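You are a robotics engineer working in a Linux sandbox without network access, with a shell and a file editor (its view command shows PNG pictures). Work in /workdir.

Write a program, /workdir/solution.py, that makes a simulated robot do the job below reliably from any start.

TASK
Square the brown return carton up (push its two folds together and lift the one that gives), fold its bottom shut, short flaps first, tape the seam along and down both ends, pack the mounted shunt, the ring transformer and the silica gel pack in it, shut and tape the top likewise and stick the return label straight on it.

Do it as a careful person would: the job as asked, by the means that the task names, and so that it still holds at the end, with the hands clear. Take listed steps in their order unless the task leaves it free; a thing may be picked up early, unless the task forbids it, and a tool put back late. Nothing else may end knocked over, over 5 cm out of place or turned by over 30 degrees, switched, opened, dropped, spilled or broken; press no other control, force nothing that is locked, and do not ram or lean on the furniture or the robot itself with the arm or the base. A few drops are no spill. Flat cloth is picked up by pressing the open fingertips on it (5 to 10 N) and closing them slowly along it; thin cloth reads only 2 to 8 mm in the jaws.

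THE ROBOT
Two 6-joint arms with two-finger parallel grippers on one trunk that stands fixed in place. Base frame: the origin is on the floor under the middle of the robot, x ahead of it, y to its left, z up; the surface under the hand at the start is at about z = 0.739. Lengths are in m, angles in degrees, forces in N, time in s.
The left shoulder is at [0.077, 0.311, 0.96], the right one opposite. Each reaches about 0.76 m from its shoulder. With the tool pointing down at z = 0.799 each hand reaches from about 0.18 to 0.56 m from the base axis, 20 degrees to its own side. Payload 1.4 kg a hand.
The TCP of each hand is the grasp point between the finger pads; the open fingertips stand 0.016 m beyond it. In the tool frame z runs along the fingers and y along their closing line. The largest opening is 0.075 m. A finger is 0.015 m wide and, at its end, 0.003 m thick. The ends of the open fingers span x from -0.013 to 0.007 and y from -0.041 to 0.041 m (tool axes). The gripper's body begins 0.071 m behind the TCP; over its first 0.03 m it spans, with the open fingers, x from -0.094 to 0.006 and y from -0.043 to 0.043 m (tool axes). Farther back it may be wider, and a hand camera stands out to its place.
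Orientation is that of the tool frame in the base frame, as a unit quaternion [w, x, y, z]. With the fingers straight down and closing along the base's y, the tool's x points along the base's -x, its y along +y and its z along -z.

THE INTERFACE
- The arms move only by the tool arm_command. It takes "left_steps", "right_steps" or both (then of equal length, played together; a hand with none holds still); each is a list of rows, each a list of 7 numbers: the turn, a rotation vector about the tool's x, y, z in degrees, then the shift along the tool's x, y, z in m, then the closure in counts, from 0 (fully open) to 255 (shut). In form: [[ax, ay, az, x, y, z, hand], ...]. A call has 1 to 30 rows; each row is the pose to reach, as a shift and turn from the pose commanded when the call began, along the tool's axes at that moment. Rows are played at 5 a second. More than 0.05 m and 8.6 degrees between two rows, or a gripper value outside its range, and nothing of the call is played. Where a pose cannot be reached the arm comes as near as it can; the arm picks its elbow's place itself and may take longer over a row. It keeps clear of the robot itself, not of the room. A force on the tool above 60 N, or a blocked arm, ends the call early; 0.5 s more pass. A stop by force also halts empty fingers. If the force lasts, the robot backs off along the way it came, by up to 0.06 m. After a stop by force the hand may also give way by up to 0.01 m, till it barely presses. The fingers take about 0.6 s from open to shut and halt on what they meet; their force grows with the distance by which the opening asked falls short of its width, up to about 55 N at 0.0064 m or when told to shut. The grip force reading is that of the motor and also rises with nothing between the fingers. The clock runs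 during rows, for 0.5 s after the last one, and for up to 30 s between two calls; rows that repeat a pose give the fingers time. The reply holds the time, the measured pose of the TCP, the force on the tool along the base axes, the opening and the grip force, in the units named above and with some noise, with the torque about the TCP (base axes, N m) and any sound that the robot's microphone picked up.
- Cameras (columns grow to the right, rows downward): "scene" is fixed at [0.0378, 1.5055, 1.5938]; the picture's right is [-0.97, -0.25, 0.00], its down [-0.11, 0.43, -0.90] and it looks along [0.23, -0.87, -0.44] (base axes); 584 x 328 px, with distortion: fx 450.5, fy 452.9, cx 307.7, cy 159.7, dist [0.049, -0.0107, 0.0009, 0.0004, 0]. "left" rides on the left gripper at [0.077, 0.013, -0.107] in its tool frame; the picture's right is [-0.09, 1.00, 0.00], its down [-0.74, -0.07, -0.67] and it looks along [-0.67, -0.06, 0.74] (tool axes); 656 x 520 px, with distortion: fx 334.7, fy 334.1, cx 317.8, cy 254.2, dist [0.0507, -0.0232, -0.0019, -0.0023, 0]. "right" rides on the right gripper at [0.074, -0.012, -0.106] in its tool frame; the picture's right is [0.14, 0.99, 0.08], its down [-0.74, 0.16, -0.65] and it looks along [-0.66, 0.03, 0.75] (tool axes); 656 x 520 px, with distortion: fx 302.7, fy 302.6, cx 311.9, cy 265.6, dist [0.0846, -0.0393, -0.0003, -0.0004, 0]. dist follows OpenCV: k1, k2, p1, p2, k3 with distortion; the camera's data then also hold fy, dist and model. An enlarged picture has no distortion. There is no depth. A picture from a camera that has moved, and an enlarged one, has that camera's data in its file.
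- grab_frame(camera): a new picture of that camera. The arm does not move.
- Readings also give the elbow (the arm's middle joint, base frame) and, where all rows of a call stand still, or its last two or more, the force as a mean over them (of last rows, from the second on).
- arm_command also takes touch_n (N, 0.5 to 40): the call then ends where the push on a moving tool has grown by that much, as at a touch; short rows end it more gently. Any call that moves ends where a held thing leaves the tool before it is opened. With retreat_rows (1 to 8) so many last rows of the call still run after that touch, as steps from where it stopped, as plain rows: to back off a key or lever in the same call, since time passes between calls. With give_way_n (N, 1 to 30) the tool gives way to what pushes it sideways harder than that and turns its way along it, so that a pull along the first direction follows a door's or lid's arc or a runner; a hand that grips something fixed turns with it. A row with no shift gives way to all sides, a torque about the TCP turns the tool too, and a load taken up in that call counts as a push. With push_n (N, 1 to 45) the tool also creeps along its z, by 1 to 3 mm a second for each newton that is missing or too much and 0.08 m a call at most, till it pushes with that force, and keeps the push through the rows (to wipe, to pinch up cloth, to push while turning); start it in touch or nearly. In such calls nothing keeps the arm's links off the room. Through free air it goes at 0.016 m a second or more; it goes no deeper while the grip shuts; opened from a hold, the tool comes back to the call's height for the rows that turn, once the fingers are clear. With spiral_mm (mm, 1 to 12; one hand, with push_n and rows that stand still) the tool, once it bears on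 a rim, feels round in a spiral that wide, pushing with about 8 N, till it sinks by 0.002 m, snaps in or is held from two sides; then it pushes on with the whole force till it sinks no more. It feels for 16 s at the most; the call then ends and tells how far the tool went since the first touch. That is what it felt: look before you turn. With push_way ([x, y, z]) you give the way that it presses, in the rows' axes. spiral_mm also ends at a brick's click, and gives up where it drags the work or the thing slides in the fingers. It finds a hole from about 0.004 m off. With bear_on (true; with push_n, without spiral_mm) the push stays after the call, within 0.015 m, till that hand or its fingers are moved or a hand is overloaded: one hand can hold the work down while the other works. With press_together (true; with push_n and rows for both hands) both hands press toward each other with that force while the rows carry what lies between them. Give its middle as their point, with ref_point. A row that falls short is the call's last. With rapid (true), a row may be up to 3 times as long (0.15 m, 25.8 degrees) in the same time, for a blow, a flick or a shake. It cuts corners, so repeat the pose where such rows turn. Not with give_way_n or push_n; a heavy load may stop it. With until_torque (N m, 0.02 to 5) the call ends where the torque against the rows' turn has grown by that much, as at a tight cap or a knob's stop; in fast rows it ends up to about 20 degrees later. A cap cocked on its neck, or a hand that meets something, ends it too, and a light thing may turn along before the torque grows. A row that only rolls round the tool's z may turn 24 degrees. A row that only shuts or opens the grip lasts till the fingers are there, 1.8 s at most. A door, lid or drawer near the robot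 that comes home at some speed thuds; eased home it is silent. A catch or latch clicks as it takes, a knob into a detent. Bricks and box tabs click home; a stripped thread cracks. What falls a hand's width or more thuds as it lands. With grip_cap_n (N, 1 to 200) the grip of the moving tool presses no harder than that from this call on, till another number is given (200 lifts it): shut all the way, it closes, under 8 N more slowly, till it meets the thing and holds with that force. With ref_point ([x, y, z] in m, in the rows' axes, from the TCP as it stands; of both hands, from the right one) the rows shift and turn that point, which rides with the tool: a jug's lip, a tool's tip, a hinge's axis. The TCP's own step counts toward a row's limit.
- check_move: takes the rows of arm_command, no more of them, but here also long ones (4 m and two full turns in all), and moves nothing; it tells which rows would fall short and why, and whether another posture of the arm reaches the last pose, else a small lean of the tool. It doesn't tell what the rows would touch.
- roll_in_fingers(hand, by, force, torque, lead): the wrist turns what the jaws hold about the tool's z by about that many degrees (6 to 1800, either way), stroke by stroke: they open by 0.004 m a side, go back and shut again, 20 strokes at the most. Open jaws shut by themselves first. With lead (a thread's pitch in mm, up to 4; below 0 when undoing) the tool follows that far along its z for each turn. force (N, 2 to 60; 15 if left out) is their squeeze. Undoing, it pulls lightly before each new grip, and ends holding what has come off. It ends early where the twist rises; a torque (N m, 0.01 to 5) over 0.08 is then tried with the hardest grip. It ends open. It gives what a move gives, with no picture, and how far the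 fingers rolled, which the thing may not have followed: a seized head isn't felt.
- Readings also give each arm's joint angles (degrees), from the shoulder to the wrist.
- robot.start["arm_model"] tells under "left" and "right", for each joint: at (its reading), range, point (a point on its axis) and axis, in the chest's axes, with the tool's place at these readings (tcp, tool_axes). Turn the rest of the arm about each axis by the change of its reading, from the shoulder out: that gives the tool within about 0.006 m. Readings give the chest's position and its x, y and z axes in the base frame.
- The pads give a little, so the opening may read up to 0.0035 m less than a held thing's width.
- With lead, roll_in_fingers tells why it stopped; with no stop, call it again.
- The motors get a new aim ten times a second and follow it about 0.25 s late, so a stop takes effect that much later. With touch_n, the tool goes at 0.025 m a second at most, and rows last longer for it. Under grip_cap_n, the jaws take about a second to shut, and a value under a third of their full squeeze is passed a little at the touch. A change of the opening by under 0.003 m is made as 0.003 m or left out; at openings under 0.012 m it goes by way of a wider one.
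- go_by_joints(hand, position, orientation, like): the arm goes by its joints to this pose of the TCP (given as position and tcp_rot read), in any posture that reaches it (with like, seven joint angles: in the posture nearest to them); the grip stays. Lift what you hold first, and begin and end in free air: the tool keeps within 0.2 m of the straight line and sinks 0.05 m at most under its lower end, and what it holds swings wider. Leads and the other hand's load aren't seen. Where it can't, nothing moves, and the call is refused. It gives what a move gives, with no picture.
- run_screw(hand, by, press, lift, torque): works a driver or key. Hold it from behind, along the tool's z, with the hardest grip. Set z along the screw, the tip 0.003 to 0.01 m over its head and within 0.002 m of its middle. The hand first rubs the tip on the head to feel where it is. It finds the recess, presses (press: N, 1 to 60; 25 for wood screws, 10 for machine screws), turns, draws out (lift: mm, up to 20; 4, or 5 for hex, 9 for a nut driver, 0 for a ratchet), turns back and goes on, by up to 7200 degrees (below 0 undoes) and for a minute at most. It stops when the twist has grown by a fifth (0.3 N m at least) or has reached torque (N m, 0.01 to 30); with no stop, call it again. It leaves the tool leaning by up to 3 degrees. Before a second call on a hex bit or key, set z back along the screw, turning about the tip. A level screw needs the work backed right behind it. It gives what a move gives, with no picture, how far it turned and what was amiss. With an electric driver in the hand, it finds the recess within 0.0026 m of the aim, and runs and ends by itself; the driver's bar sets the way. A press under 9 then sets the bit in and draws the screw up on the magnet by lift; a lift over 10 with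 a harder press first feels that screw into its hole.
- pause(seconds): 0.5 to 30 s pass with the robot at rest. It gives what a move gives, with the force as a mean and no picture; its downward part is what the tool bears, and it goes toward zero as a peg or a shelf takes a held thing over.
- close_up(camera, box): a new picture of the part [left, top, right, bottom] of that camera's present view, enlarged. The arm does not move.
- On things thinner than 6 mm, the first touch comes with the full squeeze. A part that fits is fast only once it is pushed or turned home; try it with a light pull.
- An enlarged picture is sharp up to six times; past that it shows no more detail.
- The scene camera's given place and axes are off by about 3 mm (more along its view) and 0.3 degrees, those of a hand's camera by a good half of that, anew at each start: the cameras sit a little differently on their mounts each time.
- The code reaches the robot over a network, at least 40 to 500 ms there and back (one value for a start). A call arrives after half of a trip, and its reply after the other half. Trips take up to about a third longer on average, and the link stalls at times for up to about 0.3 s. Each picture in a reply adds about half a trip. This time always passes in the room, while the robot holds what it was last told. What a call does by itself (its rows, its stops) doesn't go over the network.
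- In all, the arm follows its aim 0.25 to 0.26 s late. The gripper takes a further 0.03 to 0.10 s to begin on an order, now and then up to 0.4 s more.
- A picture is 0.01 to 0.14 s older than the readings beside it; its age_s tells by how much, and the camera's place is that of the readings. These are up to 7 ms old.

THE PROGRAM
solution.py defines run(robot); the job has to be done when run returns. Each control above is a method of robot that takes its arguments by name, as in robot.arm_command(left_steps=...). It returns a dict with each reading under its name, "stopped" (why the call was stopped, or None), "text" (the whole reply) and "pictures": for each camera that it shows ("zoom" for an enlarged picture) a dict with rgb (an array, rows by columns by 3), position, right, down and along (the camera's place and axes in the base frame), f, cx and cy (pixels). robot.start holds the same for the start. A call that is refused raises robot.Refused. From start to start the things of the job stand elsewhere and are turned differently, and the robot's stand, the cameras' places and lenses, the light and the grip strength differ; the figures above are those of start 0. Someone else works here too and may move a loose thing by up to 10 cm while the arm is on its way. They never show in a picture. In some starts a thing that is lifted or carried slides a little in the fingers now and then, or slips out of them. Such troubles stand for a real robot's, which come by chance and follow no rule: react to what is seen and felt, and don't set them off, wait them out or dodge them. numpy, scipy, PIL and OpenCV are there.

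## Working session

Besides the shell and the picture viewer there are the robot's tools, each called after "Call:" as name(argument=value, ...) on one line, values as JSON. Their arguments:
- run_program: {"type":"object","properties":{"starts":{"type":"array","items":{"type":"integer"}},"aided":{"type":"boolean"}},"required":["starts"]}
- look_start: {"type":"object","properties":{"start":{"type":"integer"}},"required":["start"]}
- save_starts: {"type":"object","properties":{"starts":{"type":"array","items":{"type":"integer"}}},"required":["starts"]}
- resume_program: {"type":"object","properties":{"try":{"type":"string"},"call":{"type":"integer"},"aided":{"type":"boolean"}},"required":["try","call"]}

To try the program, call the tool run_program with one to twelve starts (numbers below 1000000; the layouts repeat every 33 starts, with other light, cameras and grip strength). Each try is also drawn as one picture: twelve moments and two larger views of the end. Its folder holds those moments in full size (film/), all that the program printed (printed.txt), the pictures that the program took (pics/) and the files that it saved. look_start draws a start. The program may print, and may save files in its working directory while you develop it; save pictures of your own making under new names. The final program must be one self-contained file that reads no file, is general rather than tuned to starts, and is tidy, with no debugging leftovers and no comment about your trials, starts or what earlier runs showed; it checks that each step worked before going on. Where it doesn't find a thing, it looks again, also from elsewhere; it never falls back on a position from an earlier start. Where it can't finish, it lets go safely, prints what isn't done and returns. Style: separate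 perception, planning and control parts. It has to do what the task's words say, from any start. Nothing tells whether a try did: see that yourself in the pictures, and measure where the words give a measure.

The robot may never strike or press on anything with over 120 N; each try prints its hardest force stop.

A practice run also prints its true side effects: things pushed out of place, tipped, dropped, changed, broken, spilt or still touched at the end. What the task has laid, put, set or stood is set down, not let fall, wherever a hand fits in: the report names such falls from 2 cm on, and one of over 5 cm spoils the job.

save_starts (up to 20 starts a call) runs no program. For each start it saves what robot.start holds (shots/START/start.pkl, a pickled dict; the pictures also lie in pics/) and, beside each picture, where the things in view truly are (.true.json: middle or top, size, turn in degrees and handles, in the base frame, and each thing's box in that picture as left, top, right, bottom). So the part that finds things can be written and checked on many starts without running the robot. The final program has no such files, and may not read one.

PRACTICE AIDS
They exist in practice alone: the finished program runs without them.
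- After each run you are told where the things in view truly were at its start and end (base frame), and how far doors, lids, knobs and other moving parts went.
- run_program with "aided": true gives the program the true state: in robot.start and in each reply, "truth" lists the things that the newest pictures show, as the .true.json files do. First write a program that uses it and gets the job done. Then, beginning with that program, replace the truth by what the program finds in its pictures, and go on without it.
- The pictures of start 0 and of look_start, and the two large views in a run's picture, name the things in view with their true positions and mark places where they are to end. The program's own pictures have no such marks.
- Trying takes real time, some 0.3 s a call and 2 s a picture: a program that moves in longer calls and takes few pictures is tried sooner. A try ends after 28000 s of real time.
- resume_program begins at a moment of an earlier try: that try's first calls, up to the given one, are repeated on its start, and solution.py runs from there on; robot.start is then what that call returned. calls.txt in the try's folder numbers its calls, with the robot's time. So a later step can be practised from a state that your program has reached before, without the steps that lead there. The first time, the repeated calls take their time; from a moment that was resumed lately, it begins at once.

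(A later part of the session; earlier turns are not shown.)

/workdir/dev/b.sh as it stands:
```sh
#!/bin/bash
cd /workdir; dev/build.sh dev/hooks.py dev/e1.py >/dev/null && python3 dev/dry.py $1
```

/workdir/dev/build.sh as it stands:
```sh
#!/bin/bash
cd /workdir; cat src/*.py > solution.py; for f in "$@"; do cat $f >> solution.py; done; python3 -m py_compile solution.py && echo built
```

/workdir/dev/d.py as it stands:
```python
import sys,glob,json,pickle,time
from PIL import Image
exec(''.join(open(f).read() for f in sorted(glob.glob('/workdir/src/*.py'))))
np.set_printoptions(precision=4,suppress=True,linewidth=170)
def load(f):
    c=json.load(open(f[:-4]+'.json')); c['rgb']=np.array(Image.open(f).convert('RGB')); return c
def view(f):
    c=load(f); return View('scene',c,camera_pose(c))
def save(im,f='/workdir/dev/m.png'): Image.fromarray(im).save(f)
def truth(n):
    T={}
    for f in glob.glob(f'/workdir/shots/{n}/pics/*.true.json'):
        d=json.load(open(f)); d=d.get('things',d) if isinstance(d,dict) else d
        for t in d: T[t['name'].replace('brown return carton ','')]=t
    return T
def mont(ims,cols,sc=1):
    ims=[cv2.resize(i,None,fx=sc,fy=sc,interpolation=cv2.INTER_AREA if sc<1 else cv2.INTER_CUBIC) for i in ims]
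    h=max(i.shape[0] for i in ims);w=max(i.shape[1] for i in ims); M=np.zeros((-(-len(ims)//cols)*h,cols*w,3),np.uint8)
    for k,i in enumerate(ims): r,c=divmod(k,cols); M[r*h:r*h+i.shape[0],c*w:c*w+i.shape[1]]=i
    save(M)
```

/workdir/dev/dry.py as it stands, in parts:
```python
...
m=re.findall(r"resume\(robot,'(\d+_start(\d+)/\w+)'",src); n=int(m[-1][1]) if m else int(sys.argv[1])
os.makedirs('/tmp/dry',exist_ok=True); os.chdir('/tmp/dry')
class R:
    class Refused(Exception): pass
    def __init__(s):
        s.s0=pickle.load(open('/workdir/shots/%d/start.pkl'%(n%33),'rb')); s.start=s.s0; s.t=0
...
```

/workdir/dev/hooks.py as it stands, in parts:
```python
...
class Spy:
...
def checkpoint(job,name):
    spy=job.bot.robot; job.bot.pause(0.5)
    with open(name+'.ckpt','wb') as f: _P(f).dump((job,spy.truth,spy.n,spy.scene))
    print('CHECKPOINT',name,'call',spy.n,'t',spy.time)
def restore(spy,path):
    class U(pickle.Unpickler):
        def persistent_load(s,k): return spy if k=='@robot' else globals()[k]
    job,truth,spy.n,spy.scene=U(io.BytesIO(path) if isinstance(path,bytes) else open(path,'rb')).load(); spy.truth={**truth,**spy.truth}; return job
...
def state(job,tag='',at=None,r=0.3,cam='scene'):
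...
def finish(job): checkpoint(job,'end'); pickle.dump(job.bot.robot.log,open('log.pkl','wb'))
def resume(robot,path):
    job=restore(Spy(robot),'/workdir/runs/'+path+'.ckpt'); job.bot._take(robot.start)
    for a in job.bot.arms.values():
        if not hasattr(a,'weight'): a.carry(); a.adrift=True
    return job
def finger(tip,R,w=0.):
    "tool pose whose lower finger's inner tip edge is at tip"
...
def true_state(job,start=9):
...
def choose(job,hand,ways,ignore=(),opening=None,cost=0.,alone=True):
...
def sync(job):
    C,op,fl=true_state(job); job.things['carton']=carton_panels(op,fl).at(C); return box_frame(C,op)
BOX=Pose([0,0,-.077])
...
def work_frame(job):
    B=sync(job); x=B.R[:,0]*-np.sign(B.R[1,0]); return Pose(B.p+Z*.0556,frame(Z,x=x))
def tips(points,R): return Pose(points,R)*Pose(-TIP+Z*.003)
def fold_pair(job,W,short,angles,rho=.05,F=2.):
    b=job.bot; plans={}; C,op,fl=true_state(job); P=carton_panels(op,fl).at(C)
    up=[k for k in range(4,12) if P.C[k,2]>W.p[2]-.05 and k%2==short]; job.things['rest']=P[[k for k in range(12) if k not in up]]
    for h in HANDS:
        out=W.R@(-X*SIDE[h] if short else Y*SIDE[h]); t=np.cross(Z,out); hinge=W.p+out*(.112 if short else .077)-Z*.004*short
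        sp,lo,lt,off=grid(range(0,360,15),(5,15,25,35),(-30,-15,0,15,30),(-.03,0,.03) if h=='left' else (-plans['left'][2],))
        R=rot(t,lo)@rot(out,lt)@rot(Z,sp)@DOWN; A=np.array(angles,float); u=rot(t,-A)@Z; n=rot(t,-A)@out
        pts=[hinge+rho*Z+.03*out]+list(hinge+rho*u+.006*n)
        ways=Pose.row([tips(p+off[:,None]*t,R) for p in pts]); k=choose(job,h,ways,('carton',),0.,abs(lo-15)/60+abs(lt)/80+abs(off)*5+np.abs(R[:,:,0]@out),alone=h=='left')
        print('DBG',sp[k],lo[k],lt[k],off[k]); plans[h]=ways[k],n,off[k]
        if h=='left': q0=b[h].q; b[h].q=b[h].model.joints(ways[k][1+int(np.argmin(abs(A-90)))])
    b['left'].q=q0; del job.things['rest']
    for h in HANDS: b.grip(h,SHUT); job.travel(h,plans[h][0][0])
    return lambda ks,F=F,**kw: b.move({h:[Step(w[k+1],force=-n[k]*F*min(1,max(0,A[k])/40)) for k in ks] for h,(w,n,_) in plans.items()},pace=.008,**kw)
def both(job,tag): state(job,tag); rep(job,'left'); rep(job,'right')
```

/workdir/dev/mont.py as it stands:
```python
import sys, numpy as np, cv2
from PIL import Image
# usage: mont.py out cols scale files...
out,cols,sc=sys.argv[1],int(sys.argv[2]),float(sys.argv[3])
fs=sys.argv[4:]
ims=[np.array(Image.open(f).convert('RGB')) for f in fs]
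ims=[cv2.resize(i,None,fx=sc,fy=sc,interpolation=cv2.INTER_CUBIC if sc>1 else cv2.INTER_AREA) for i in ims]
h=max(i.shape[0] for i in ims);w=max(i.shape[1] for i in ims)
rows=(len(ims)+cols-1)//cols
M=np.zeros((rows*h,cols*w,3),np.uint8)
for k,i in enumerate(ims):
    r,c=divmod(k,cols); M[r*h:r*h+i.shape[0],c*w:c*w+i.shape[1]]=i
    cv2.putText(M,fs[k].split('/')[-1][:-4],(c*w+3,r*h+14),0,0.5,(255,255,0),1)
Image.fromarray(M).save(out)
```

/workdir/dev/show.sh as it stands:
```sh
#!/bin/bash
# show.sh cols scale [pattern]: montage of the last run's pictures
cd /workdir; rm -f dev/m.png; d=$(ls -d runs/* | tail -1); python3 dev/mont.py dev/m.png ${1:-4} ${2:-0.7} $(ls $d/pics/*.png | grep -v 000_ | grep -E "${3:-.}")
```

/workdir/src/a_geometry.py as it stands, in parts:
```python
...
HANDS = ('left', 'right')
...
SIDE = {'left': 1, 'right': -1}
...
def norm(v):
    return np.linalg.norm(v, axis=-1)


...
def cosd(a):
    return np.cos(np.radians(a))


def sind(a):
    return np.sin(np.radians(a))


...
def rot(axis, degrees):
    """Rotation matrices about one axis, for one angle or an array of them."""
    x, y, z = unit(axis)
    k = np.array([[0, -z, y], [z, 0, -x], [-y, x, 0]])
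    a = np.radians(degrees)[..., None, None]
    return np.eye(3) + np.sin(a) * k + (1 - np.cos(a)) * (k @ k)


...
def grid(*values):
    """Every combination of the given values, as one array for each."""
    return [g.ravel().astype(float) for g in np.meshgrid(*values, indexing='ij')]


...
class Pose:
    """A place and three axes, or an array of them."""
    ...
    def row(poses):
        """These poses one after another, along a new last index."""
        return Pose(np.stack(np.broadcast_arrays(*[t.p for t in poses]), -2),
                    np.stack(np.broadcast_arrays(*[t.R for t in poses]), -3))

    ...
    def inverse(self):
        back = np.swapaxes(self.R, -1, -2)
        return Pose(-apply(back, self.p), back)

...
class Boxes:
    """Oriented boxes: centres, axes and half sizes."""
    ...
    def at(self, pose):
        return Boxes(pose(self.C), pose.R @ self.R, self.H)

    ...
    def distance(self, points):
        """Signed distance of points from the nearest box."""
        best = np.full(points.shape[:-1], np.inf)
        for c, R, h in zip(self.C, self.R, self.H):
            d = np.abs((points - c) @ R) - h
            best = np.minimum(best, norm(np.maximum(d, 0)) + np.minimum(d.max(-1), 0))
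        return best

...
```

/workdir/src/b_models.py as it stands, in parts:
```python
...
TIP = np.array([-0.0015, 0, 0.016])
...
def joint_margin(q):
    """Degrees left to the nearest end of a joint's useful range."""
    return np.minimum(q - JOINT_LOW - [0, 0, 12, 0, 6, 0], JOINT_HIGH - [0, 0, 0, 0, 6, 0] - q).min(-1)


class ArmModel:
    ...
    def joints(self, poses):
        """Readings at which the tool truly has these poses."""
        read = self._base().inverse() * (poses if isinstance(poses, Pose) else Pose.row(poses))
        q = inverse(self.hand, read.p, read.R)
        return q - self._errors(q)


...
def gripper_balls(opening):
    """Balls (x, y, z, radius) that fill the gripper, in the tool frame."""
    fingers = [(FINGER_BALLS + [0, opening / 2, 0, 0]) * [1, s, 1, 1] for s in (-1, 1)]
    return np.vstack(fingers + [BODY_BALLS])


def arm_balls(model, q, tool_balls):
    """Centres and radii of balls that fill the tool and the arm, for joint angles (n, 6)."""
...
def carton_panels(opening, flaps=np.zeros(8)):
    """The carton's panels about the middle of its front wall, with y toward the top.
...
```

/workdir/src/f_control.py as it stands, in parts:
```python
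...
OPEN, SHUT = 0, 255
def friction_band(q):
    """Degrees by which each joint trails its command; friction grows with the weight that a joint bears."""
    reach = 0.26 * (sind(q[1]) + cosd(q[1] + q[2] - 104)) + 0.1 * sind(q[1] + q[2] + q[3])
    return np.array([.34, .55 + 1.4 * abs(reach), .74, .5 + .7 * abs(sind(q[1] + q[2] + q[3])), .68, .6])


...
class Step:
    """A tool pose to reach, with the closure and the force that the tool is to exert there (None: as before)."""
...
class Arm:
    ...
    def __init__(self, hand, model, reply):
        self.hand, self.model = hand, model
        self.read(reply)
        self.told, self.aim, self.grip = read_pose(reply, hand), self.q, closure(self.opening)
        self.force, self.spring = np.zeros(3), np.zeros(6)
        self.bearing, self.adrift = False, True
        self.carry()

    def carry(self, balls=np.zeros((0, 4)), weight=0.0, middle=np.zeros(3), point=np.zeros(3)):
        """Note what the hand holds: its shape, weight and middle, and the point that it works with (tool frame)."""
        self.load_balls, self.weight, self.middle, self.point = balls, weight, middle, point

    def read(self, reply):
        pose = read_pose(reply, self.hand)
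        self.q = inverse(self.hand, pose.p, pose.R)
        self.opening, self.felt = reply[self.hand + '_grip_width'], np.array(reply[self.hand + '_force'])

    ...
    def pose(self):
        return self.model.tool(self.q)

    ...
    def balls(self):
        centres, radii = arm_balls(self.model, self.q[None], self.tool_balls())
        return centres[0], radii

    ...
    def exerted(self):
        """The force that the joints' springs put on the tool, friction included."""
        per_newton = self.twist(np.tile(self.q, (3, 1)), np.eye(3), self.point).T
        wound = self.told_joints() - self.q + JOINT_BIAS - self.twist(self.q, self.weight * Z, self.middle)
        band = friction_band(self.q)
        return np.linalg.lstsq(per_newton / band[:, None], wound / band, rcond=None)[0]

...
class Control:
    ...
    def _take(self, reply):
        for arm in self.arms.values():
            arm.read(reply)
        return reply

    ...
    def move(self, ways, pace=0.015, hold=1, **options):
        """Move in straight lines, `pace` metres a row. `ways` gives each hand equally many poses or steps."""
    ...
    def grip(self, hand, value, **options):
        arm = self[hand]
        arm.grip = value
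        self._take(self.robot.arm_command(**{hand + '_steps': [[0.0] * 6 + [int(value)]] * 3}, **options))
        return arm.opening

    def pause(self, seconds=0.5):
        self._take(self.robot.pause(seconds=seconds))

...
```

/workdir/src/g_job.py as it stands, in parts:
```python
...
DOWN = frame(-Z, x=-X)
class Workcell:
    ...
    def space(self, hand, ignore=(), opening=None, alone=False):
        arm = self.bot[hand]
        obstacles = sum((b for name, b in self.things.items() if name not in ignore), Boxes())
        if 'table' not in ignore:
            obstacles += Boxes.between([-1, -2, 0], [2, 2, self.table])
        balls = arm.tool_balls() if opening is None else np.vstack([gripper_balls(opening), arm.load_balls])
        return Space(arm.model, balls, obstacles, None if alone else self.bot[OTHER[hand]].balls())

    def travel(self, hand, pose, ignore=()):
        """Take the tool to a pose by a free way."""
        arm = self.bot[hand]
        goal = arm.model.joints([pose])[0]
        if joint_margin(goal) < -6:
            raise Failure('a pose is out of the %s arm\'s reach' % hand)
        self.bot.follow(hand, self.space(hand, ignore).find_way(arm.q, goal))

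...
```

View /workdir/dev/m.png

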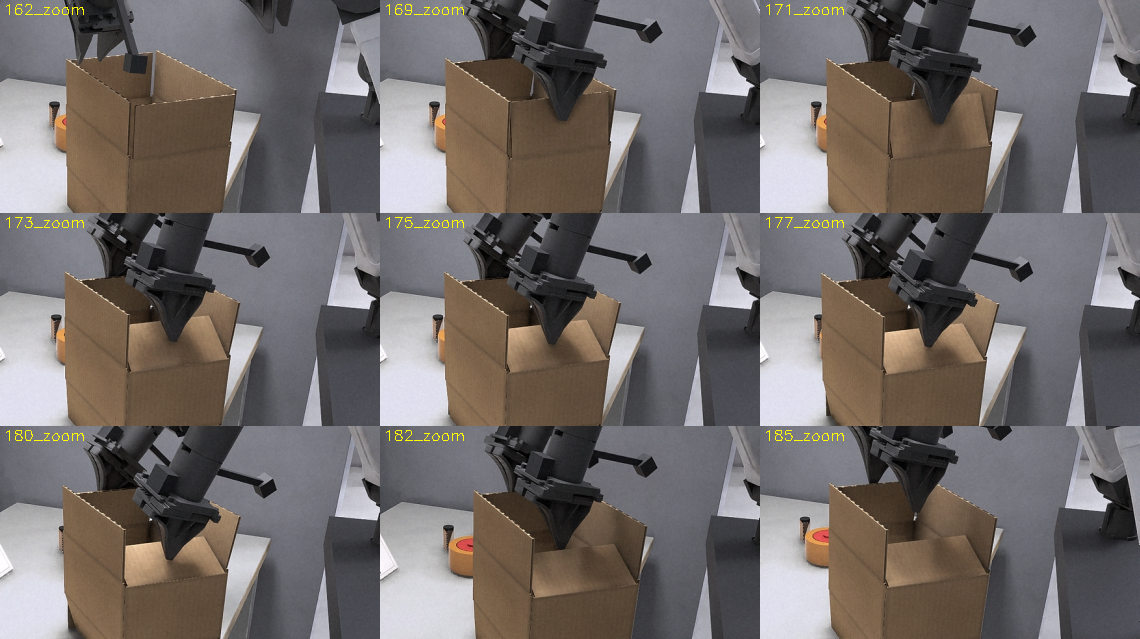

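```bash
cd /workdir && cat >> dev/d.py <<'E'
exec(open('/workdir/dev/hooks.py').read())
class _R: start={}; Refused=Exception
def ckpt(p): return restore(Spy(_R()),'/workdir/runs/'+p+'.ckpt')
def getlog(p): return pickle.load(open('/workdir/runs/'+p+'/log.pkl','rb'))
E
cat > dev/t.py <<'E'
exec(open('/workdir/dev/d.py').read())
job=ckpt('033_start9/end'); P=job.things['carton']
for n,k,kw,o in getlog('034_start9'):
    if k=='arm_command' and 'left_steps' in kw and 'right_steps' in kw:
        for h in HANDS:
            a=job.bot[h]; a.read(o); c,r=a.balls(); tip=a.pose(TIP); f=P[[7 if h=='left' else 5]]
            print(n,h[0],[(j,int(d.argmin()),round(d.min()*1e3)) for j in (4,6) for d in [P[[j]].distance(c)-r]],np.round((tip-f.C[0])@f.R[0]*1e3-[0,38,0]),o[h+'_force'],o[h+'_moment'])
E
python3 dev/t.py
```

```text
130 l [(4, 21, 54), (6, 9, 45)] [  0. -46.   6.] [-3.7, 5.1, 1.9] [-0.03, -0.01, -0.06]
130 r [(4, 24, 39), (6, 6, 57)] [  2. -43.   5.] [7.4, -2.3, 3.8] [0.02, 0.07, 0.06]
132 l [(4, 46, 52), (6, 9, 40)] [ -1. -37.  18.] [-6.0, 6.9, 5.6] [0.08, 0.13, -0.05]
132 r [(4, 24, 37), (6, 6, 57)] [  3. -42.  10.] [7.0, -3.5, 4.5] [-0.05, 0.01, 0.1]
134 l [(4, 46, 41), (6, 27, 30)] [ -3. -25.  30.] [-2.5, 4.6, 14.7] [0.0, 0.15, -0.08]
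134 r [(4, 30, 31), (6, 23, 53)] [  8. -30.  10.] [7.4, -4.7, 8.4] [-0.05, 0.07, 0.12]
136 l [(4, 46, 34), (6, 27, 26)] [ -7. -20.  32.] [-3.6, 2.8, 18.8] [0.0, 0.11, 0.03]
136 r [(4, 45, 19), (6, 27, 42)] [ 17. -12.   3.] [1.8, -4.6, 10.6] [-0.23, 0.35, -0.13]
138 l [(4, 46, 24), (6, 27, 21)] [-14. -15.  31.] [-3.7, 3.1, 23.2] [-0.13, 0.08, 0.02]
138 r [(4, 45, 12), (6, 9, 36)] [ 28. -12.   2.] [-0.1, -0.6, 14.1] [-0.49, 0.66, -0.3]
140 l [(4, 46, 16), (6, 13, 17)] [-19. -10.  29.] [-3.2, 2.3, 21.2] [-0.14, -0.05, 0.04]
140 r [(4, 45, 12), (6, 23, 33)] [ 35. -14.  -2.] [-3.3, 0.6, 15.1] [-0.35, 0.8, -0.3]
142 l [(4, 46, 41), (6, 27, 31)] [ -6. -27.  39.] [-1.4, -1.5, -3.1] [0.02, -0.1, 0.02]
142 r [(4, 24, 31), (6, 9, 55)] [ -3. -29.  40.] [-7.2, -3.0, -2.6] [0.0, -0.04, -0.09]
144 l [(4, 18, 63), (6, 6, 53)] [ -5. -68.  40.] [-5.6, 3.2, -3.0] [0.05, -0.07, -0.02]
144 r [(4, 21, 51), (6, 3, 64)] [ -2. -68.  41.] [-7.6, -3.1, -3.5] [0.03, -0.09, -0.06]
```

```bash
cd /workdir
python3 - <<'E'
s=open('src/f_control.py').read()
s=s.replace('"""The force that the joints\' springs put on the tool, friction included."""','"""The force that the joints\' springs put on the working point."""')
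s=s.replace("        band = friction_band(self.q)\n        return np.linalg.lstsq(per_newton / band[:, None], wound / band, rcond=None)[0]","        band = friction_band(self.q)\n        return np.linalg.lstsq(per_newton / band[:, None], wound / band - self.drag, rcond=None)[0]")
s=s.replace("        self.q = inverse(self.hand, pose.p, pose.R)\n","        before, self.q = self.q, inverse(self.hand, pose.p, pose.R)\n        if before is not None:\n            self.drag = np.where(np.abs(self.q - before) > 0.3, np.sign(self.q - before), self.drag)\n")
s=s.replace("        self.hand, self.model = hand, model\n        self.read","        self.hand, self.model, self.q, self.drag = hand, model, None, np.zeros(6)\n        self.read")
open('src/f_control.py','w').write(s)
s=open('dev/hooks.py').read()
s=s.replace("a.adrift=True\n","a.adrift=True\n        if not hasattr(a,'drag'): a.drag=np.zeros(6)\n")
a=s.index('def fold_pair('); b=s.index('def both')
s=s[:a]+'''class Pair:
  def __init__(s,job,W,short,top,rho=.062):
    s.job,s.rho=job,rho; b=job.bot; s.plan={}; C,op,fl=true_state(job); P=carton_panels(op,fl).at(C)
    job.things['rest']=P[[k for k in range(4,12) if P.C[k,2]>W.p[2]-.05 and k%2!=short and short]]
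    for h in HANDS:
        out=W.R@(-X*SIDE[h] if short else Y*SIDE[h]); t=np.cross(Z,out); hinge=W.p+out*(.112 if short else .077)-Z*.004*short
        sp,lo,lt=grid(range(0,360,15),(5,12,20,28,35),(-20,-10,0,10,20))
        R=rot(t,lo)@rot(out,lt)@rot(Z,sp)@DOWN; A=np.linspace(0,top,7); u=rot(t,-A)@Z; n=rot(t,-A)@out
        ways=Pose.row([tips(p,R) for p in [hinge+rho*Z+.03*out]+list(hinge+rho*u+.006*n)]); k=choose(job,h,ways,('carton',),0.,abs(lo-20)/60+abs(lt)/80+np.abs(R[:,:,0]@out),alone=h=='left')
        print('DBG',sp[k],lo[k],lt[k]); s.plan[h]=hinge,out,R[k]
        if h=='left': q0=b[h].q; b[h].q=b[h].model.joints(ways[k][1+int(np.argmin(abs(A-90)))])
    b['left'].q=q0; del job.things['rest']
    for h,(hinge,out,R) in s.plan.items(): b.grip(h,SHUT); job.travel(h,tips(hinge+rho*Z+.03*out,R))
  def step(s,h,a,F,rho=None,off=.006):
    hinge,out,R=s.plan[h]; u,n=Z*cosd(a)-out*sind(a),Z*sind(a)+out*cosd(a); return Step(tips(hinge+(rho or s.rho)*u+off*n,R),force=-F*n)
  def read(s):
    o=[]
    for h,(hinge,out,R) in s.plan.items():
        arm=s.job.bot[h]; d=arm.pose(TIP-Z*.003)-hinge; o.append([-d@out,d[2],-arm.exerted()@out,-arm.exerted()[2],arm.felt@out,arm.felt[2]])
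    x,z,fx,fz,gx,gz=np.mean(o,0); r=np.hypot(x,z); a=np.degrees(np.arctan2(x,z)+np.arcsin(.006/r)); return a,r,fx*cosd(a)+fz*sind(a),gx*cosd(a)+gz*sind(a)
  def go(s,A,F,rho=None,**kw): s.job.bot.move({h:[s.step(h,a,F,rho) for a in A] for h in HANDS},pace=.008,**kw)
  def bend(s,top,fmax=22):
    s.go([0],0); s.go([12],3); F=3
    for i in range(22):
        a,r,f,g=s.read(); tag='a %.0f rho %.3f F %.1f X %.1f felt %.1f'%(a,r,F,f,g)
        state(s.job,tag) if i%2 else print(tag)
        if a>top-3 or F>=fmax: break
        F=np.clip(f+.7,2,fmax); s.go([min(a+7,top),min(a+14,top+3)],F,(r+s.rho)/2)
    return a,F
'''+s[b:]
open('dev/hooks.py','w').write(s)
E
cat > dev/e1.py <<'E'
def run(robot):
    job=resume(robot,'033_start9/end'); b=job.bot
    for h in HANDS: b[h].carry(point=TIP)
    state(job); W=work_frame(job); p=Pair(job,W,1,150); a,F=p.bend(150)
    b.pause(3); state(job,'held')
    for k in (.66,.33,0,0):
        p.go([a-12],F*k); a,r,f,g=p.read(); state(job,'back %.0f X %.1f felt %.1f'%(a,f,g))
    b.move({h:[b[h].goal+Z*.05] for h in HANDS}); b.pause(3); state(job,'free')
    finish(job)
E
dev/b.sh
```

```text
  File "solution.py", line 1167, in run
    job=resume(robot,'033_start9/end'); b=job.bot
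  File "solution.py", line 1048, in resume
    job=restore(Spy(robot),'/workdir/runs/'+path+'.ckpt'); job.bot._take(robot.start)
  File "solution.py", line 780, in _take
    arm.read(reply)
  File "solution.py", line 703, in read
    self.drag = np.where(np.abs(self.q - before) > 0.3, np.sign(self.q - before), self.drag)
AttributeError: 'Arm' object has no attribute 'drag'
```

```bash
cd /workdir && python3 - <<'E'
s=open('dev/hooks.py').read()
s=s.replace("+'.ckpt'); job.bot._take(robot.start)\n","+'.ckpt')\n").replace("a.drag=np.zeros(6)\n    return job","a.drag=np.zeros(6)\n    job.bot._take(robot.start); return job")
open('dev/hooks.py','w').write(s)
E
dev/b.sh
```

```text
CHOOSE left 339 of 600 margin 28.4 gap 0.019 [[26.0, 6.0, 94.0, 59.0, 88.0, -47.0], [32.0, 20.0, 102.0, 36.0, 90.0, -41.0]]
DBG 285.0 20.0 -10.0
CHOOSE right 51 of 600 margin 16.7 gap 0.018 [[8.0, 45.0, 52.0, 71.0, 49.0, 77.0], [16.0, 42.0, 83.0, 37.0, 51.0, 87.0]]
DBG 300.0 35.0 20.0
DRY OK t=32
```

Call:
resume_program(try="runs/033_start9", call=124, aided=true)

```text
start 9: the program ran to its end; ended at 366 s after 38 calls; force stops 0; side effects: none; picture: runs/035_start9/film.png
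truly, at the start (base frame, m): brown return carton middle [0.489, 0.125, 0.747], turned -80.0 degrees; mounted shunt middle [0.491, 0.417, 0.76], turned -88.0 degrees; brown return carton inside top [0.441, 0.117, 0.824], turned -80.0 degrees; ring transformer middle [0.707, 0.185, 0.764], turned -98.0 degrees; silica gel pack middle [0.705, 0.329, 0.761], turned 49.0 degrees; return label middle [0.583, -0.429, 0.821], turned -127.0 degrees; brown return carton back bottom flap middle [0.423, -0.038, 0.757], turned to 0.0 degrees (shut 90.0, open 0.0); brown return carton left bottom flap middle [0.395, 0.145, 0.754], turned to 0.0 degrees (shut 90.0, open 0.0); brown return carton front bottom flap middle [0.397, 0.109, 0.747], turned to 0.0 degrees (shut 90.0, open 0.0); brown return carton back wall middle [0.515, -0.022, 0.757], turned to 178.0 degrees (shut 90.0, open 0.0); brown return carton left wall middle [0.483, 0.16, 0.754], turned to 2.0 degrees (shut 90.0, open 0.0); brown return carton left top flap middle [0.572, 0.175, 0.754], turned to 0.0 degrees (shut 90.0, open 0.0); brown return carton back top flap middle [0.608, -0.006, 0.757], turned to 0.0 degrees (shut 90.0, open 0.0); brown return carton front top flap middle [0.582, 0.142, 0.747], turned to 0.0 degrees (shut 90.0, open 0.0); red tape gun middle [0.594, -0.266, 0.775], turned -14.0 degrees
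truly, at the end (base frame, m): brown return carton middle [0.335, 0.014, 0.877], turned -59.0 degrees; mounted shunt middle [0.491, 0.417, 0.76], turned -88.0 degrees; brown return carton inside top [0.401, 0.054, 0.927], turned -59.0 degrees; ring transformer middle [0.707, 0.185, 0.764], turned -98.0 degrees; silica gel pack middle [0.705, 0.329, 0.761], turned 49.0 degrees; return label middle [0.583, -0.429, 0.821], turned -127.0 degrees; brown return carton right bottom flap middle [0.44, -0.013, 0.949], turned to 59.0 degrees (shut 90.0, open 0.0); brown return carton back bottom flap middle [0.465, 0.097, 0.971], turned to -1.5 degrees (shut 90.0, open 0.0); brown return carton left bottom flap middle [0.362, 0.119, 0.925], turned to 95.5 degrees (shut 90.0, open 0.0); brown return carton right wall middle [0.458, -0.04, 0.877], turned to 91.4 degrees (shut 90.0, open 0.0); brown return carton front bottom flap middle [0.335, 0.014, 0.971], turned to -0.1 degrees (shut 90.0, open 0.0); brown return carton back wall middle [0.464, 0.097, 0.877], turned to 88.6 degrees (shut 90.0, open 0.0); brown return carton left wall middle [0.342, 0.151, 0.877], turned to 91.4 degrees (shut 90.0, open 0.0); brown return carton right top flap middle [0.457, -0.04, 0.787], turned to -0.0 degrees (shut 90.0, open 0.0); brown return carton back top flap middle [0.465, 0.097, 0.783], turned to -0.5 degrees (shut 90.0, open 0.0); brown return carton front top flap middle [0.336, 0.015, 0.783], turned to 1.7 degrees (shut 90.0, open 0.0)
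truly, parts that move: brown return carton back bottom flap turns from 90 (shut) to 0 (open) degrees: 0 at the start, -2.6 to 0.1 on the way, -1.5 at the end; brown return carton left bottom flap turns from 90 (shut) to 0 (open) degrees: 0 at the start, 0 to 159.4 on the way, 95.5 at the end; brown return carton front bottom flap turns from 90 (shut) to 0 (open) degrees: 0 at the start, -3.5 to 0.8 on the way, -0.1 at the end; brown return carton back wall turns from 90 (shut) to 0 (open) degrees: 178 at the start, 88.6 to 178 on the way, 88.6 at the end; brown return carton left wall turns from 90 (shut) to 0 (open) degrees: 2 at the start, 2 to 91.4 on the way, 91.4 at the end; brown return carton left top flap turns from 90 (shut) to 0 (open) degrees: 0 at the start, 0 to 0 on the way, 0 at the end; brown return carton back top flap turns from 90 (shut) to 0 (open) degrees: 0 at the start, -0.5 to 8.2 on the way, -0.5 at the end; brown return carton front top flap turns from 90 (shut) to 0 (open) degrees: 0 at the start, -4.1 to 2.4 on the way, 1.7 at the end
STATE  [0.38, -0.018, 0.877] -49.0 90 Bb=0.1 Fb=0.0 Lb=0.4 Rb=0.0 Bt=0.0 Ft=1.4 Rt=-0.0 Bw=94.9 Lw=85.1 Rw=85.1
DBG 315.0 20.0 0.0
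DBG 270.0 28.0 20.0
a 10 rho 0.059 F 3.0 X 3.4 felt 8.5
STATE a 23 rho 0.057 F 4.1 X 4.4 felt 8.8 [0.382, -0.018, 0.877] -49.0 90 Bb=0.1 Fb=0.0 Lb=24.3 Rb=24.7 Bt=0.1 Lt=0.0 Rt=-0.0 Bw=94.8 Lw=85.2 Rw=85.2
a 38 rho 0.056 F 5.1 X 4.6 felt 7.9
STATE a 50 rho 0.055 F 5.3 X 5.7 felt 8.0 [0.381, -0.018, 0.877] -50.0 90 Bb=-1.5 Fb=-1.9 Lb=52.0 Rb=48.8 Ft=1.4 Lt=0.0 Rt=-0.0 Bw=94.6 Lw=85.4 Rw=85.4
a 61 rho 0.053 F 6.4 X 9.1 felt 9.1
STATE a 89 rho 0.050 F 9.8 X 5.1 felt 6.8 [0.375, -0.018, 0.877] -54.0 90 Bb=-1.5 Fb=-1.6 Lb=95.8 Rb=87.1 Ft=1.9 Lt=0.0 Rt=-0.0 Bw=92.5 Lw=87.5 Rw=87.5
a 101 rho 0.047 F 5.8 X 6.3 felt 10.9
STATE a 125 rho 0.045 F 7.0 X 4.2 felt 8.6 [0.379, -0.015, 0.877] -54.0 90 Bb=-1.5 Fb=0.3 Lb=141.9 Rb=106.3 Ft=-1.7 Lt=0.0 Rt=-0.0 Bw=92.6 Lw=87.4 Rw=87.4
a 135 rho 0.041 F 4.9 X 5.0 felt 9.9
STATE a 137 rho 0.040 F 5.7 X 6.9 felt 11.7 [0.385, -0.013, 0.877] -52.0 90 Bb=-1.5 Fb=-0.1 Lb=159.4 Rb=102.2 Ft=-4.1 Lt=0.0 Rt=-0.0 Bw=92.6 Lw=87.4 Rw=87.4
a 140 rho 0.038 F 7.6 X 8.7 felt 13.2
STATE a 174 rho 0.022 F 9.4 X 5.8 felt 9.0 [0.377, -0.011, 0.877] -54.0 90 Bb=-1.5 Fb=-0.1 Lb=158.8 Rb=102.6 Ft=-0.0 Lt=0.0 Rt=-0.0 Bw=92.7 Lw=87.3 Rw=87.3
STATE held [0.377, -0.011, 0.877] -54.0 90 Bb=-1.5 Fb=-0.1 Lb=158.8 Rb=102.4 Ft=-0.0 Lt=0.0 Rt=-0.0 Bw=92.6 Lw=87.3 Rw=87.3
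STATE back 169 X 4.4 felt 5.4 [0.38, -0.01, 0.877] -54.0 90 Bb=-1.5 Fb=-0.1 Lb=156.9 Rb=102.3 Ft=-1.9 Lt=0.0 Rt=-0.0 Bw=92.6 Lw=87.4 Rw=87.4
STATE back 162 X 2.4 felt -0.7 [0.379, -0.01, 0.877] -54.0 90 Bb=-1.5 Fb=-0.1 Lb=158.0 Rb=102.2 Bt=8.2 Ft=-1.7 Lt=0.0 Bw=92.6 Lw=87.4 Rw=87.4
STATE back 133 X 3.3 felt -0.0 [0.37, -0.003, 0.877] -54.0 90 Bb=-1.5 Fb=-0.1 Lb=138.1 Rb=92.1 Bt=3.4 Ft=0.7 Lt=0.0 Bw=92.6 Lw=87.4 Rw=87.4
STATE back 106 X 2.4 felt 0.4 [0.348, 0.009, 0.877] -55.0 90 Bb=-1.5 Fb=-0.1 Lb=95.5 Rb=75.7 Bt=-0.4 Ft=2.4 Lt=0.0 Rt=-0.0 Bw=89.4 Lw=90.6 Rw=90.6
STATE free [0.335, 0.014, 0.877] -59.0 90 Bb=-1.5 Fb=-0.1 Lb=95.5 Rb=59.0 Bt=-0.5 Ft=1.7 Rt=-0.0 Bw=88.6 Lw=91.4 Rw=91.4
CHECKPOINT end call 162 t 365.5
```

```bash
cd /workdir
python3 - <<'E'
s=open('dev/hooks.py').read()
a=s.index('class Pair:'); b=s.index('def both')
s=s[:a]+'''def rank(job,h,ways,obst,opening,cost,n=25,skip=()):
    "best ways by margin and clearance; obst = one Boxes per stage"
    arm=job.bot[h]; q=arm.model.joints(ways); m=joint_margin(q).min(1); sc=np.minimum(m/15,1)-cost; good=np.flatnonzero(m>0); good=good[np.argsort(-sc[good])[:500]]
    tb=np.delete(np.vstack([gripper_balls(opening),arm.load_balls]),list(skip),0); base=job.space(h,('carton',)).obstacles
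    cs=[arm_balls(arm.model,q[good,j],tb) for j in range(q.shape[1])]
    gap=np.min([((o+base).distance(c)-r).min(1) for o,(c,r) in zip(obst,cs)],0); sc=sc[good]+2*np.minimum(gap/.025,1); k=np.argsort(-sc)[:n]
    return good[k],sc[k],np.stack([c[k] for c,r in cs],1),cs[0][1],m[good[k]],gap[k]
def best_pair(L,R):
    gap=np.array([[ (norm(a[:,:,None]-c[:,None])-L[3][:,None]-R[3]).min() for c in R[2]] for a in L[2]])
    i,j=np.unravel_index((L[1][:,None]+R[1]+2*np.minimum(gap/.03,1)).argmax(),gap.shape); print('DBG pair margins %.0f %.0f gaps %.3f %.3f between %.3f'%(L[4][i],R[4][j],L[5][i],R[5][j],gap[i,j])); return L[0][i],R[0][j]
TIPS=[0,1,2,3,14,15,16,17]
class Pair:
  def __init__(s,job,W,short,top,rho=.062):
    s.job,s.rho,s.top=job,rho,top; b=job.bot; s.plan={}; A=np.linspace(0,top,6); rk=[]
    sp,lo,l1,lt=grid(range(0,360,15),(10,20,30),(-10,-3,4,12,20),(-20,-10,0,10,20))
    for h in HANDS:
        out=W.R@(-X*SIDE[h] if short else Y*SIDE[h]); hinge=W.p+out*(.112 if short else .077)-Z*.004*short
        s.plan[h]=hinge,out,rot(out,lt)@rot(Z,sp)@DOWN,lo,l1
        obst=[carton_panels(90,[0]*4+([0,a,0,a] if short else [a,90,a,90])).at(W*Pose(-Z*.0556,rot(X,90.))*BOX) for a in A]
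        rk.append(rank(job,h,Pose.row([s.step(h,a,0).pose for a in A]),[o+Boxes() for o in obst],0.,abs(lo-20)/60+abs(lt)/80+abs(lo-l1)/100,skip=TIPS+[4,5,6,18,19,20]))
    for h,k in zip(HANDS,best_pair(*rk)):
        hinge,out,R,_,_=s.plan[h]; s.plan[h]=hinge,out,R[k],lo[k],l1[k]; print('DBG',sp[k],lo[k],l1[k],lt[k])
    for h in HANDS: b.grip(h,SHUT); b[h].carry(point=TIP); job.travel(h,s.step(h,0,0,.03).pose)
  def step(s,h,a,F,off=.006):
    hinge,out,R,lo,l1=s.plan[h]; u,n=Z*cosd(a)-out*sind(a),Z*sind(a)+out*cosd(a)
    return Step(tips(hinge+s.rho*u+off*n,rot(np.cross(Z,out),lo+(l1-lo)*min(1,a/min(110,s.top)))@R),force=-F*(n-.1*u))
  def read(s,h):
    hinge,out=s.plan[h][:2]; arm=s.job.bot[h]; d=arm.pose(TIP-Z*.003)-hinge; x,z=-d@out,d[2]; r=np.hypot(x,z); a=np.degrees(np.arctan2(x,z)+np.arcsin(.006/r))
    return a,r,-arm.exerted()@(Z*sind(a)+out*cosd(a))
  def go(s,A,F,share=None,**kw):
    s.job.bot.move({h:[s.step(h,a,F[h]*(1 if share is None else share[i])) for i,a in enumerate(A)] for h in HANDS},pace=.008,**kw)
  def bend(s,F0,fmax=16):
    F={h:F0 for h in HANDS}; s.go([0,12],F,[0,.7]); a0=12
    for a1 in [a for a in (35,60,85,110,135) if a<s.top-8]+[s.top]:
        for i in range(5):
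            s.go(np.linspace(a0,a1,3)[1:],F); a0=a1; R={h:s.read(h) for h in HANDS}; print(a1,[(round(F[h],1),*np.round(np.multiply(R[h],[1,1e3,1])).tolist()) for h in HANDS])
            for h in HANDS: F[h]=float(np.clip(F[h]+.16*(a1-R[h][0]),2,fmax))
            if max(a1-R[h][0] for h in HANDS)<(4 if a1==s.top else 14): break
        state(s.job,a1)
    return F
  def release(s,F):
    s.go(np.linspace(s.top,s.top*.55,6),F,[.7,.5,.35,.2,0,0]); s.job.bot.move({h:[s.job.bot[h].goal+Z*.03] for h in HANDS}); state(s.job,'free'); sync(s.job)
'''+s[b:]
open('dev/hooks.py','w').write(s)
E
cat > dev/e1.py <<'E'
def run(robot):
    job=resume(robot,'033_start9/end'); b=job.bot
    state(job); W=work_frame(job); p=Pair(job,W,1,152); F=p.bend(4.5); b.pause(2); p.release(F)
    checkpoint(job,'short')
    W=work_frame(job); p=Pair(job,W,0,90,.05); F=p.bend(6); b.pause(3); p.release(F)
    finish(job)
E
time dev/b.sh
```

```text
DBG pair margins 15 18 gaps 0.008 0.000 between -0.017
DBG 300.0 20.0 12.0 0.0
DBG 105.0 20.0 20.0 20.0
  File "solution.py", line 1183, in run
    W=work_frame(job); p=Pair(job,W,0,90,.05); F=p.bend(6); b.pause(3); p.release(F)
  File "solution.py", line 1156, in __init__
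    for h,k in zip(HANDS,best_pair(*rk)):
  File "solution.py", line 1145, in best_pair
    i,j=np.unravel_index((L[1][:,None]+R[1]+2*np.minimum(gap/.03,1)).argmax(),gap.shape); print('DBG pair margins %.0f %.0f gaps %.3f %.3f between %.3f'%(L[4][i],R[4][j],L[5][i],R[5][j],gap[i,j])); return L[0][i],R[0][j]
ValueError: operands could not be broadcast together with shapes (0,25) (0,) 

real	0m1.634s
user	0m1.408s
sys	0m0.180s
```

```bash
cd /workdir && python3 - <<'E'
s=open('dev/hooks.py').read()
s=s.replace("grid(range(0,360,15),(10,20,30),(-10,-3,4,12,20),(-20,-10,0,10,20))","grid(range(0,360,15),(-10,0,10,20,30),(-10,-3,4,12,20),(-20,-10,0,10,20) if short else (-45,-30,-15,0,15,30,45))")
s=s.replace("n=25,skip","n=70,skip").replace("top,rho=.062","top,rho=.056").replace("[:500]]","[:1200]]")
s=s.replace("lo+(l1-lo)*min(1,a/min(110,s.top))","lo+(l1-lo)*(a/s.top)**2")
s=s.replace("hinge=W.p+out*(.112 if short else .077)-Z*.004*short\n        s.plan[h]=hinge,out,rot","hinge=W.p+out*(.112 if short else .077)-Z*.004*short-W.R[:,0]*SIDE[h]*.0*(1-short)\n        s.plan[h]=hinge,out,rot")
open('dev/hooks.py','w').write(s)
E
time dev/b.sh
```

```text
DBG pair margins 27 22 gaps 0.007 -0.007 between 0.024
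DBG 330.0 20.0 4.0 -10.0
DBG 300.0 20.0 20.0 20.0
DBG pair margins 18 20 gaps 0.004 0.014 between 0.033
DBG 30.0 20.0 20.0 -45.0
DBG 0.0 20.0 20.0 0.0
  File "solution.py", line 1183, in run
    W=work_frame(job); p=Pair(job,W,0,90,.05); F=p.bend(6); b.pause(3); p.release(F)
  File "solution.py", line 1158, in __init__
    for h in HANDS: b.grip(h,SHUT); b[h].carry(point=TIP); job.travel(h,s.step(h,0,0,.03).pose)
  File "solution.py", line 952, in travel
    raise Failure('a pose is out of the %s arm\'s reach' % hand)
sol.Failure: a pose is out of the left arm's reach

real	0m5.181s
user	0m4.807s
sys	0m0.082s
```

```bash
cd /workdir && python3 - <<'E'
s=open('dev/hooks.py').read()
s=s.replace("(-10,0,10,20,30),(-10,-3,4,12,20),","(-8,0,8,16),(0,10,20,30),")
s=s.replace("lo+(l1-lo)*(a/s.top)**2","lo+l1*sind(a)**3").replace("abs(lo-20)/60+abs(lt)/80+abs(lo-l1)/100","abs(lt)/80+l1/100+np.abs((rot(Z,sp)@X)@out)*.5").replace("gap/.025","gap/.012")
s=s.replace("rank(job,h,Pose.row([s.step(h,a,0).pose for a in A]),[o+Boxes() for o in obst],","rank(job,h,Pose.row([s.step(h,0,0,.03).pose]+[s.step(h,a,0).pose for a in A]),obst[:1]+obst,")
open('dev/hooks.py','w').write(s)
E
time dev/b.sh
```

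```text
DBG pair margins 15 15 gaps 0.011 0.005 between 0.003
DBG 300.0 8.0 10.0 -10.0
DBG 90.0 8.0 30.0 20.0
DBG pair margins 14 21 gaps 0.005 0.013 between 0.028
DBG 285.0 -8.0 20.0 -30.0
DBG 300.0 16.0 30.0 0.0
DRY OK t=57
real	0m5.757s
user	0m5.411s
sys	0m0.116s
```

Call:
resume_program(try="runs/033_start9", call=124, aided=true)

```text
start 9: the program crashed; ended at 339 s after 13 calls; force stops 0; side effects: ret carton right is still touched; ret carton left bottom is still touched; picture: runs/036_start9/film.png
truly, at the start (base frame, m): brown return carton middle [0.489, 0.125, 0.747], turned -80.0 degrees; mounted shunt middle [0.491, 0.417, 0.76], turned -88.0 degrees; brown return carton inside top [0.441, 0.117, 0.824], turned -80.0 degrees; ring transformer middle [0.707, 0.185, 0.764], turned -98.0 degrees; silica gel pack middle [0.705, 0.329, 0.761], turned 49.0 degrees; return label middle [0.583, -0.429, 0.821], turned -127.0 degrees; brown return carton back bottom flap middle [0.423, -0.038, 0.757], turned to 0.0 degrees (shut 90.0, open 0.0); brown return carton left bottom flap middle [0.395, 0.145, 0.754], turned to 0.0 degrees (shut 90.0, open 0.0); brown return carton front bottom flap middle [0.397, 0.109, 0.747], turned to 0.0 degrees (shut 90.0, open 0.0); brown return carton back wall middle [0.515, -0.022, 0.757], turned to 178.0 degrees (shut 90.0, open 0.0); brown return carton left wall middle [0.483, 0.16, 0.754], turned to 2.0 degrees (shut 90.0, open 0.0); brown return carton left top flap middle [0.572, 0.175, 0.754], turned to 0.0 degrees (shut 90.0, open 0.0); brown return carton back top flap middle [0.608, -0.006, 0.757], turned to 0.0 degrees (shut 90.0, open 0.0); brown return carton front top flap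 middle [0.582, 0.142, 0.747], turned to 0.0 degrees (shut 90.0, open 0.0); red tape gun middle [0.594, -0.266, 0.775], turned -14.0 degrees
truly, at the end (base frame, m): brown return carton middle [0.386, 0.0, 0.877], turned -50.0 degrees; mounted shunt middle [0.491, 0.417, 0.76], turned -88.0 degrees; ring transformer middle [0.707, 0.185, 0.764], turned -98.0 degrees; silica gel pack middle [0.705, 0.329, 0.761], turned 49.0 degrees; brown return carton left bottom flap middle [0.397, 0.094, 0.949], turned to 58.0 degrees (shut 90.0, open 0.0); brown return carton right bottom flap middle [0.521, -0.043, 0.966], turned to 10.5 degrees (shut 90.0, open 0.0); brown return carton right wall middle [0.525, -0.049, 0.877], turned to 78.5 degrees (shut 90.0, open 0.0); brown return carton left wall middle [0.382, 0.123, 0.877], turned to 78.5 degrees (shut 90.0, open 0.0); brown return carton front bottom flap middle [0.378, -0.006, 0.969], turned to -15.0 degrees (shut 90.0, open 0.0); brown return carton back bottom flap middle [0.521, 0.074, 0.97], turned to -1.4 degrees (shut 90.0, open 0.0); brown return carton right top flap middle [0.524, -0.049, 0.787], turned to -0.0 degrees (shut 90.0, open 0.0); brown return carton back wall middle [0.52, 0.074, 0.877], turned to 101.5 degrees (shut 90.0, open 0.0); brown return carton left top flap middle [0.382, 0.123, 0.787], turned to 0.0 degrees (shut 90.0, open 0.0); brown return carton front top flap middle [0.382, -0.003, 0.783], turned to -7.5 degrees (shut 90.0, open 0.0); brown return carton back top flap middle [0.516, 0.07, 0.783], turned to 8.6 degrees (shut 90.0, open 0.0); red tape gun middle [0.594, -0.266, 0.775], turned -14.0 degrees
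truly, parts that move: brown return carton back bottom flap turns from 90 (shut) to 0 (open) degrees: 0 at the start, -2.2 to 0.1 on the way, -1.4 at the end; brown return carton left bottom flap turns from 90 (shut) to 0 (open) degrees: 0 at the start, 0 to 58 on the way, 58 at the end; brown return carton front bottom flap turns from 90 (shut) to 0 (open) degrees: 0 at the start, -15 to 0 on the way, -15 at the end; brown return carton back wall turns from 90 (shut) to 0 (open) degrees: 178 at the start, 94.9 to 178 on the way, 101.5 at the end; brown return carton left wall turns from 90 (shut) to 0 (open) degrees: 2 at the start, 2 to 85.1 on the way, 78.5 at the end; brown return carton left top flap turns from 90 (shut) to 0 (open) degrees: 0 at the start, 0 to 0 on the way, 0 at the end; brown return carton back top flap turns from 90 (shut) to 0 (open) degrees: 0 at the start, 0 to 8.6 on the way, 8.6 at the end; brown return carton front top flap turns from 90 (shut) to 0 (open) degrees: 0 at the start, -7.5 to 1.4 on the way, -7.5 at the end
    ~~~~~~^^^^^
  File "solution.py", line 1171, in bend
    s.go(np.linspace(a0,a1,3)[1:],F); a0=a1; R={h:s.read(h) for h in HANDS}; print(a1,[(round(F[h],1),*np.round(np.multiply(R[h],[1,1e3,1])).tolist()) for h in HANDS])
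    ~~~~^^^^^^^^^^^^^^^^^^^^^^^^^^^^
  File "solution.py", line 1166, in go
    s.job.bot.move({h:[s.step(h,a,F[h]*(1 if share is None else share[i])) for i,a in enumerate(A)] for h in HANDS},pace=.008,**kw)
    ~~~~~~~~~~~~~~^^^^^^^^^^^^^^^^^^^^^^^^^^^^^^^^^^^^^^^^^^^^^^^^^^^^^^^^^^^^^^^^^^^^^^^^^^^^^^^^^^^^^^^^^^^^^^^^^^^^^^^^^^^^^^^^^
  File "solution.py", line 841, in move
    return self._play({h: self[h].sample(way, counts) for h, way in ways.items()}, hold, **options)
           ~~~~~~~~~~^^^^^^^^^^^^^^^^^^^^^^^^^^^^^^^^^^^^^^^^^^^^^^^^^^^^^^^^^^^^^^^^^^^^^^^^^^^^^^
  File "solution.py", line 801, in _play
    rows = {h: r + r[-1:] * hold for h, r in self._rows(asked, grips).items()}
                                             ~~~~~~~~~~^^^^^^^^^^^^^^
  File "solution.py", line 788, in _rows
    parts = 1 + int(max(max(norm(poses[h][k].p - last[h].p) / 0.048, last[h].angle_to(poses[h][k]) / 8.3)
                    ~~~^^^^^^^^^^^^^^^^^^^^^^^^^^^^^^^^^^^^^^^^^^^^^^^^^^^^^^^^^^^^^^^^^^^^^^^^^^^^^^^^^^
                        for h in asked))
                        ^^^^^^^^^^^^^^^
  File "solution.py", line 788, in <genexpr>
    parts = 1 + int(max(max(norm(poses[h][k].p - last[h].p) / 0.048, last[h].angle_to(poses[h][k]) / 8.3)
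                                                                     ~~~~~~~~~~~~~~~~^^^^^^^^^^^^^
  File "solution.py", line 134, in angle_to
    return norm(turn_vector(self.R.T @ other.R))
                ~~~~~~~~~~~^^^^^^^^^^^^^^^^^^^^
  File "solution.py", line 59, in turn_vector
    return np.degrees(Rotation.from_matrix(R).as_rotvec())
                      ~~~~~~~~~~~~~~~~~~~~^^^
  File "scipy/spatial/transform/_rotation.pyx", line 1159, in scipy.spatial.transform._rotation.Rotation.from_matrix
    u, s, vh = gufunc(a, signature=signature)
               ~~~~~~^^^^^^^^^^^^^^^^^^^^^^^^
    raise LinAlgError("SVD did not converge")
numpy.linalg.LinAlgError: SVD did not converge
```

```bash
cd /workdir && dev/show.sh 4 0.55
```

```text
(no output)
```

View /workdir/dev/m.png

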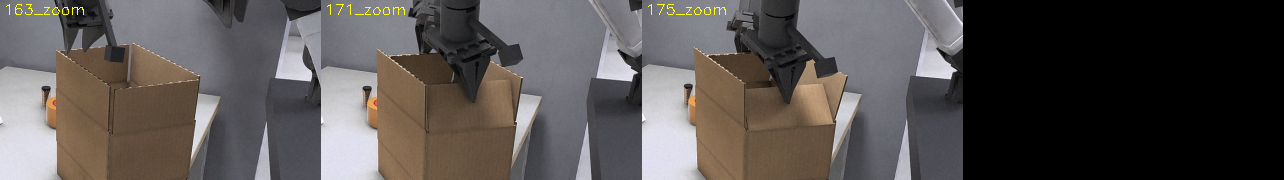

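```bash
cd /workdir && head -16 runs/036_start9/printed.txt | cut -c1-170
```

```text
STATE  [0.38, -0.018, 0.877] -49.0 90 Bb=0.1 Fb=0.0 Lb=0.4 Rb=0.0 Bt=0.0 Ft=1.4 Rt=-0.0 Bw=94.9 Lw=85.1 Rw=85.1
DBG pair margins 16 6 gaps 0.003 0.001 between 0.029
DBG 315.0 16.0 10.0 10.0
DBG 120.0 16.0 30.0 20.0
35 [(4.5, 24.0, 50.0, 7.0), (4.5, 23.0, 47.0, 5.0)]
STATE 35 [0.377, -0.011, 0.877] -51.0 90 Bb=-1.0 Fb=-2.0 Lb=26.3 Rb=21.3 Bt=0.3 Ft=1.2 Lt=0.0 Rt=-0.0 Bw=99.4 Lw=80.6 Rw=80.6
60 [(6.2, 42.0, 49.0, 11.0), (6.5, 38.0, 21.0, 8.0)]
60 [(9.2, 47.0, 47.0, 12.0), (10.0, 44.0, 20.0, 13.0)]
60 [(11.2, 49.0, 47.0, 13.0), (12.6, 46.0, 20.0, 15.0)]
STATE 60 [0.379, -0.007, 0.877] -50.0 90 Bb=-2.2 Fb=-10.5 Lb=50.5 Rb=23.1 Bt=1.8 Ft=-0.7 Lt=0.0 Rt=-0.0 Bw=101.3 Lw=78.7 Rw=78.7
solution.py:1163: RuntimeWarning: invalid value encountered in arcsin
  hinge,out=s.plan[h][:2]; arm=s.job.bot[h]; d=arm.pose(TIP-Z*.003)-hinge; x,z=-d@out,d[2]; r=np.hypot(x,z); a=np.degrees(np.arctan2(x,z)+np.arcsin(.006/r))
85 [(12.9, 59.0, 44.0, 24.0), (14.8, nan, 5.0, nan)]
numpy/linalg/_linalg.py:2431: RuntimeWarning: invalid value encountered in 
  r = _umath_linalg.det(a, signature=signature)
Traceback (most recent call last):
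```

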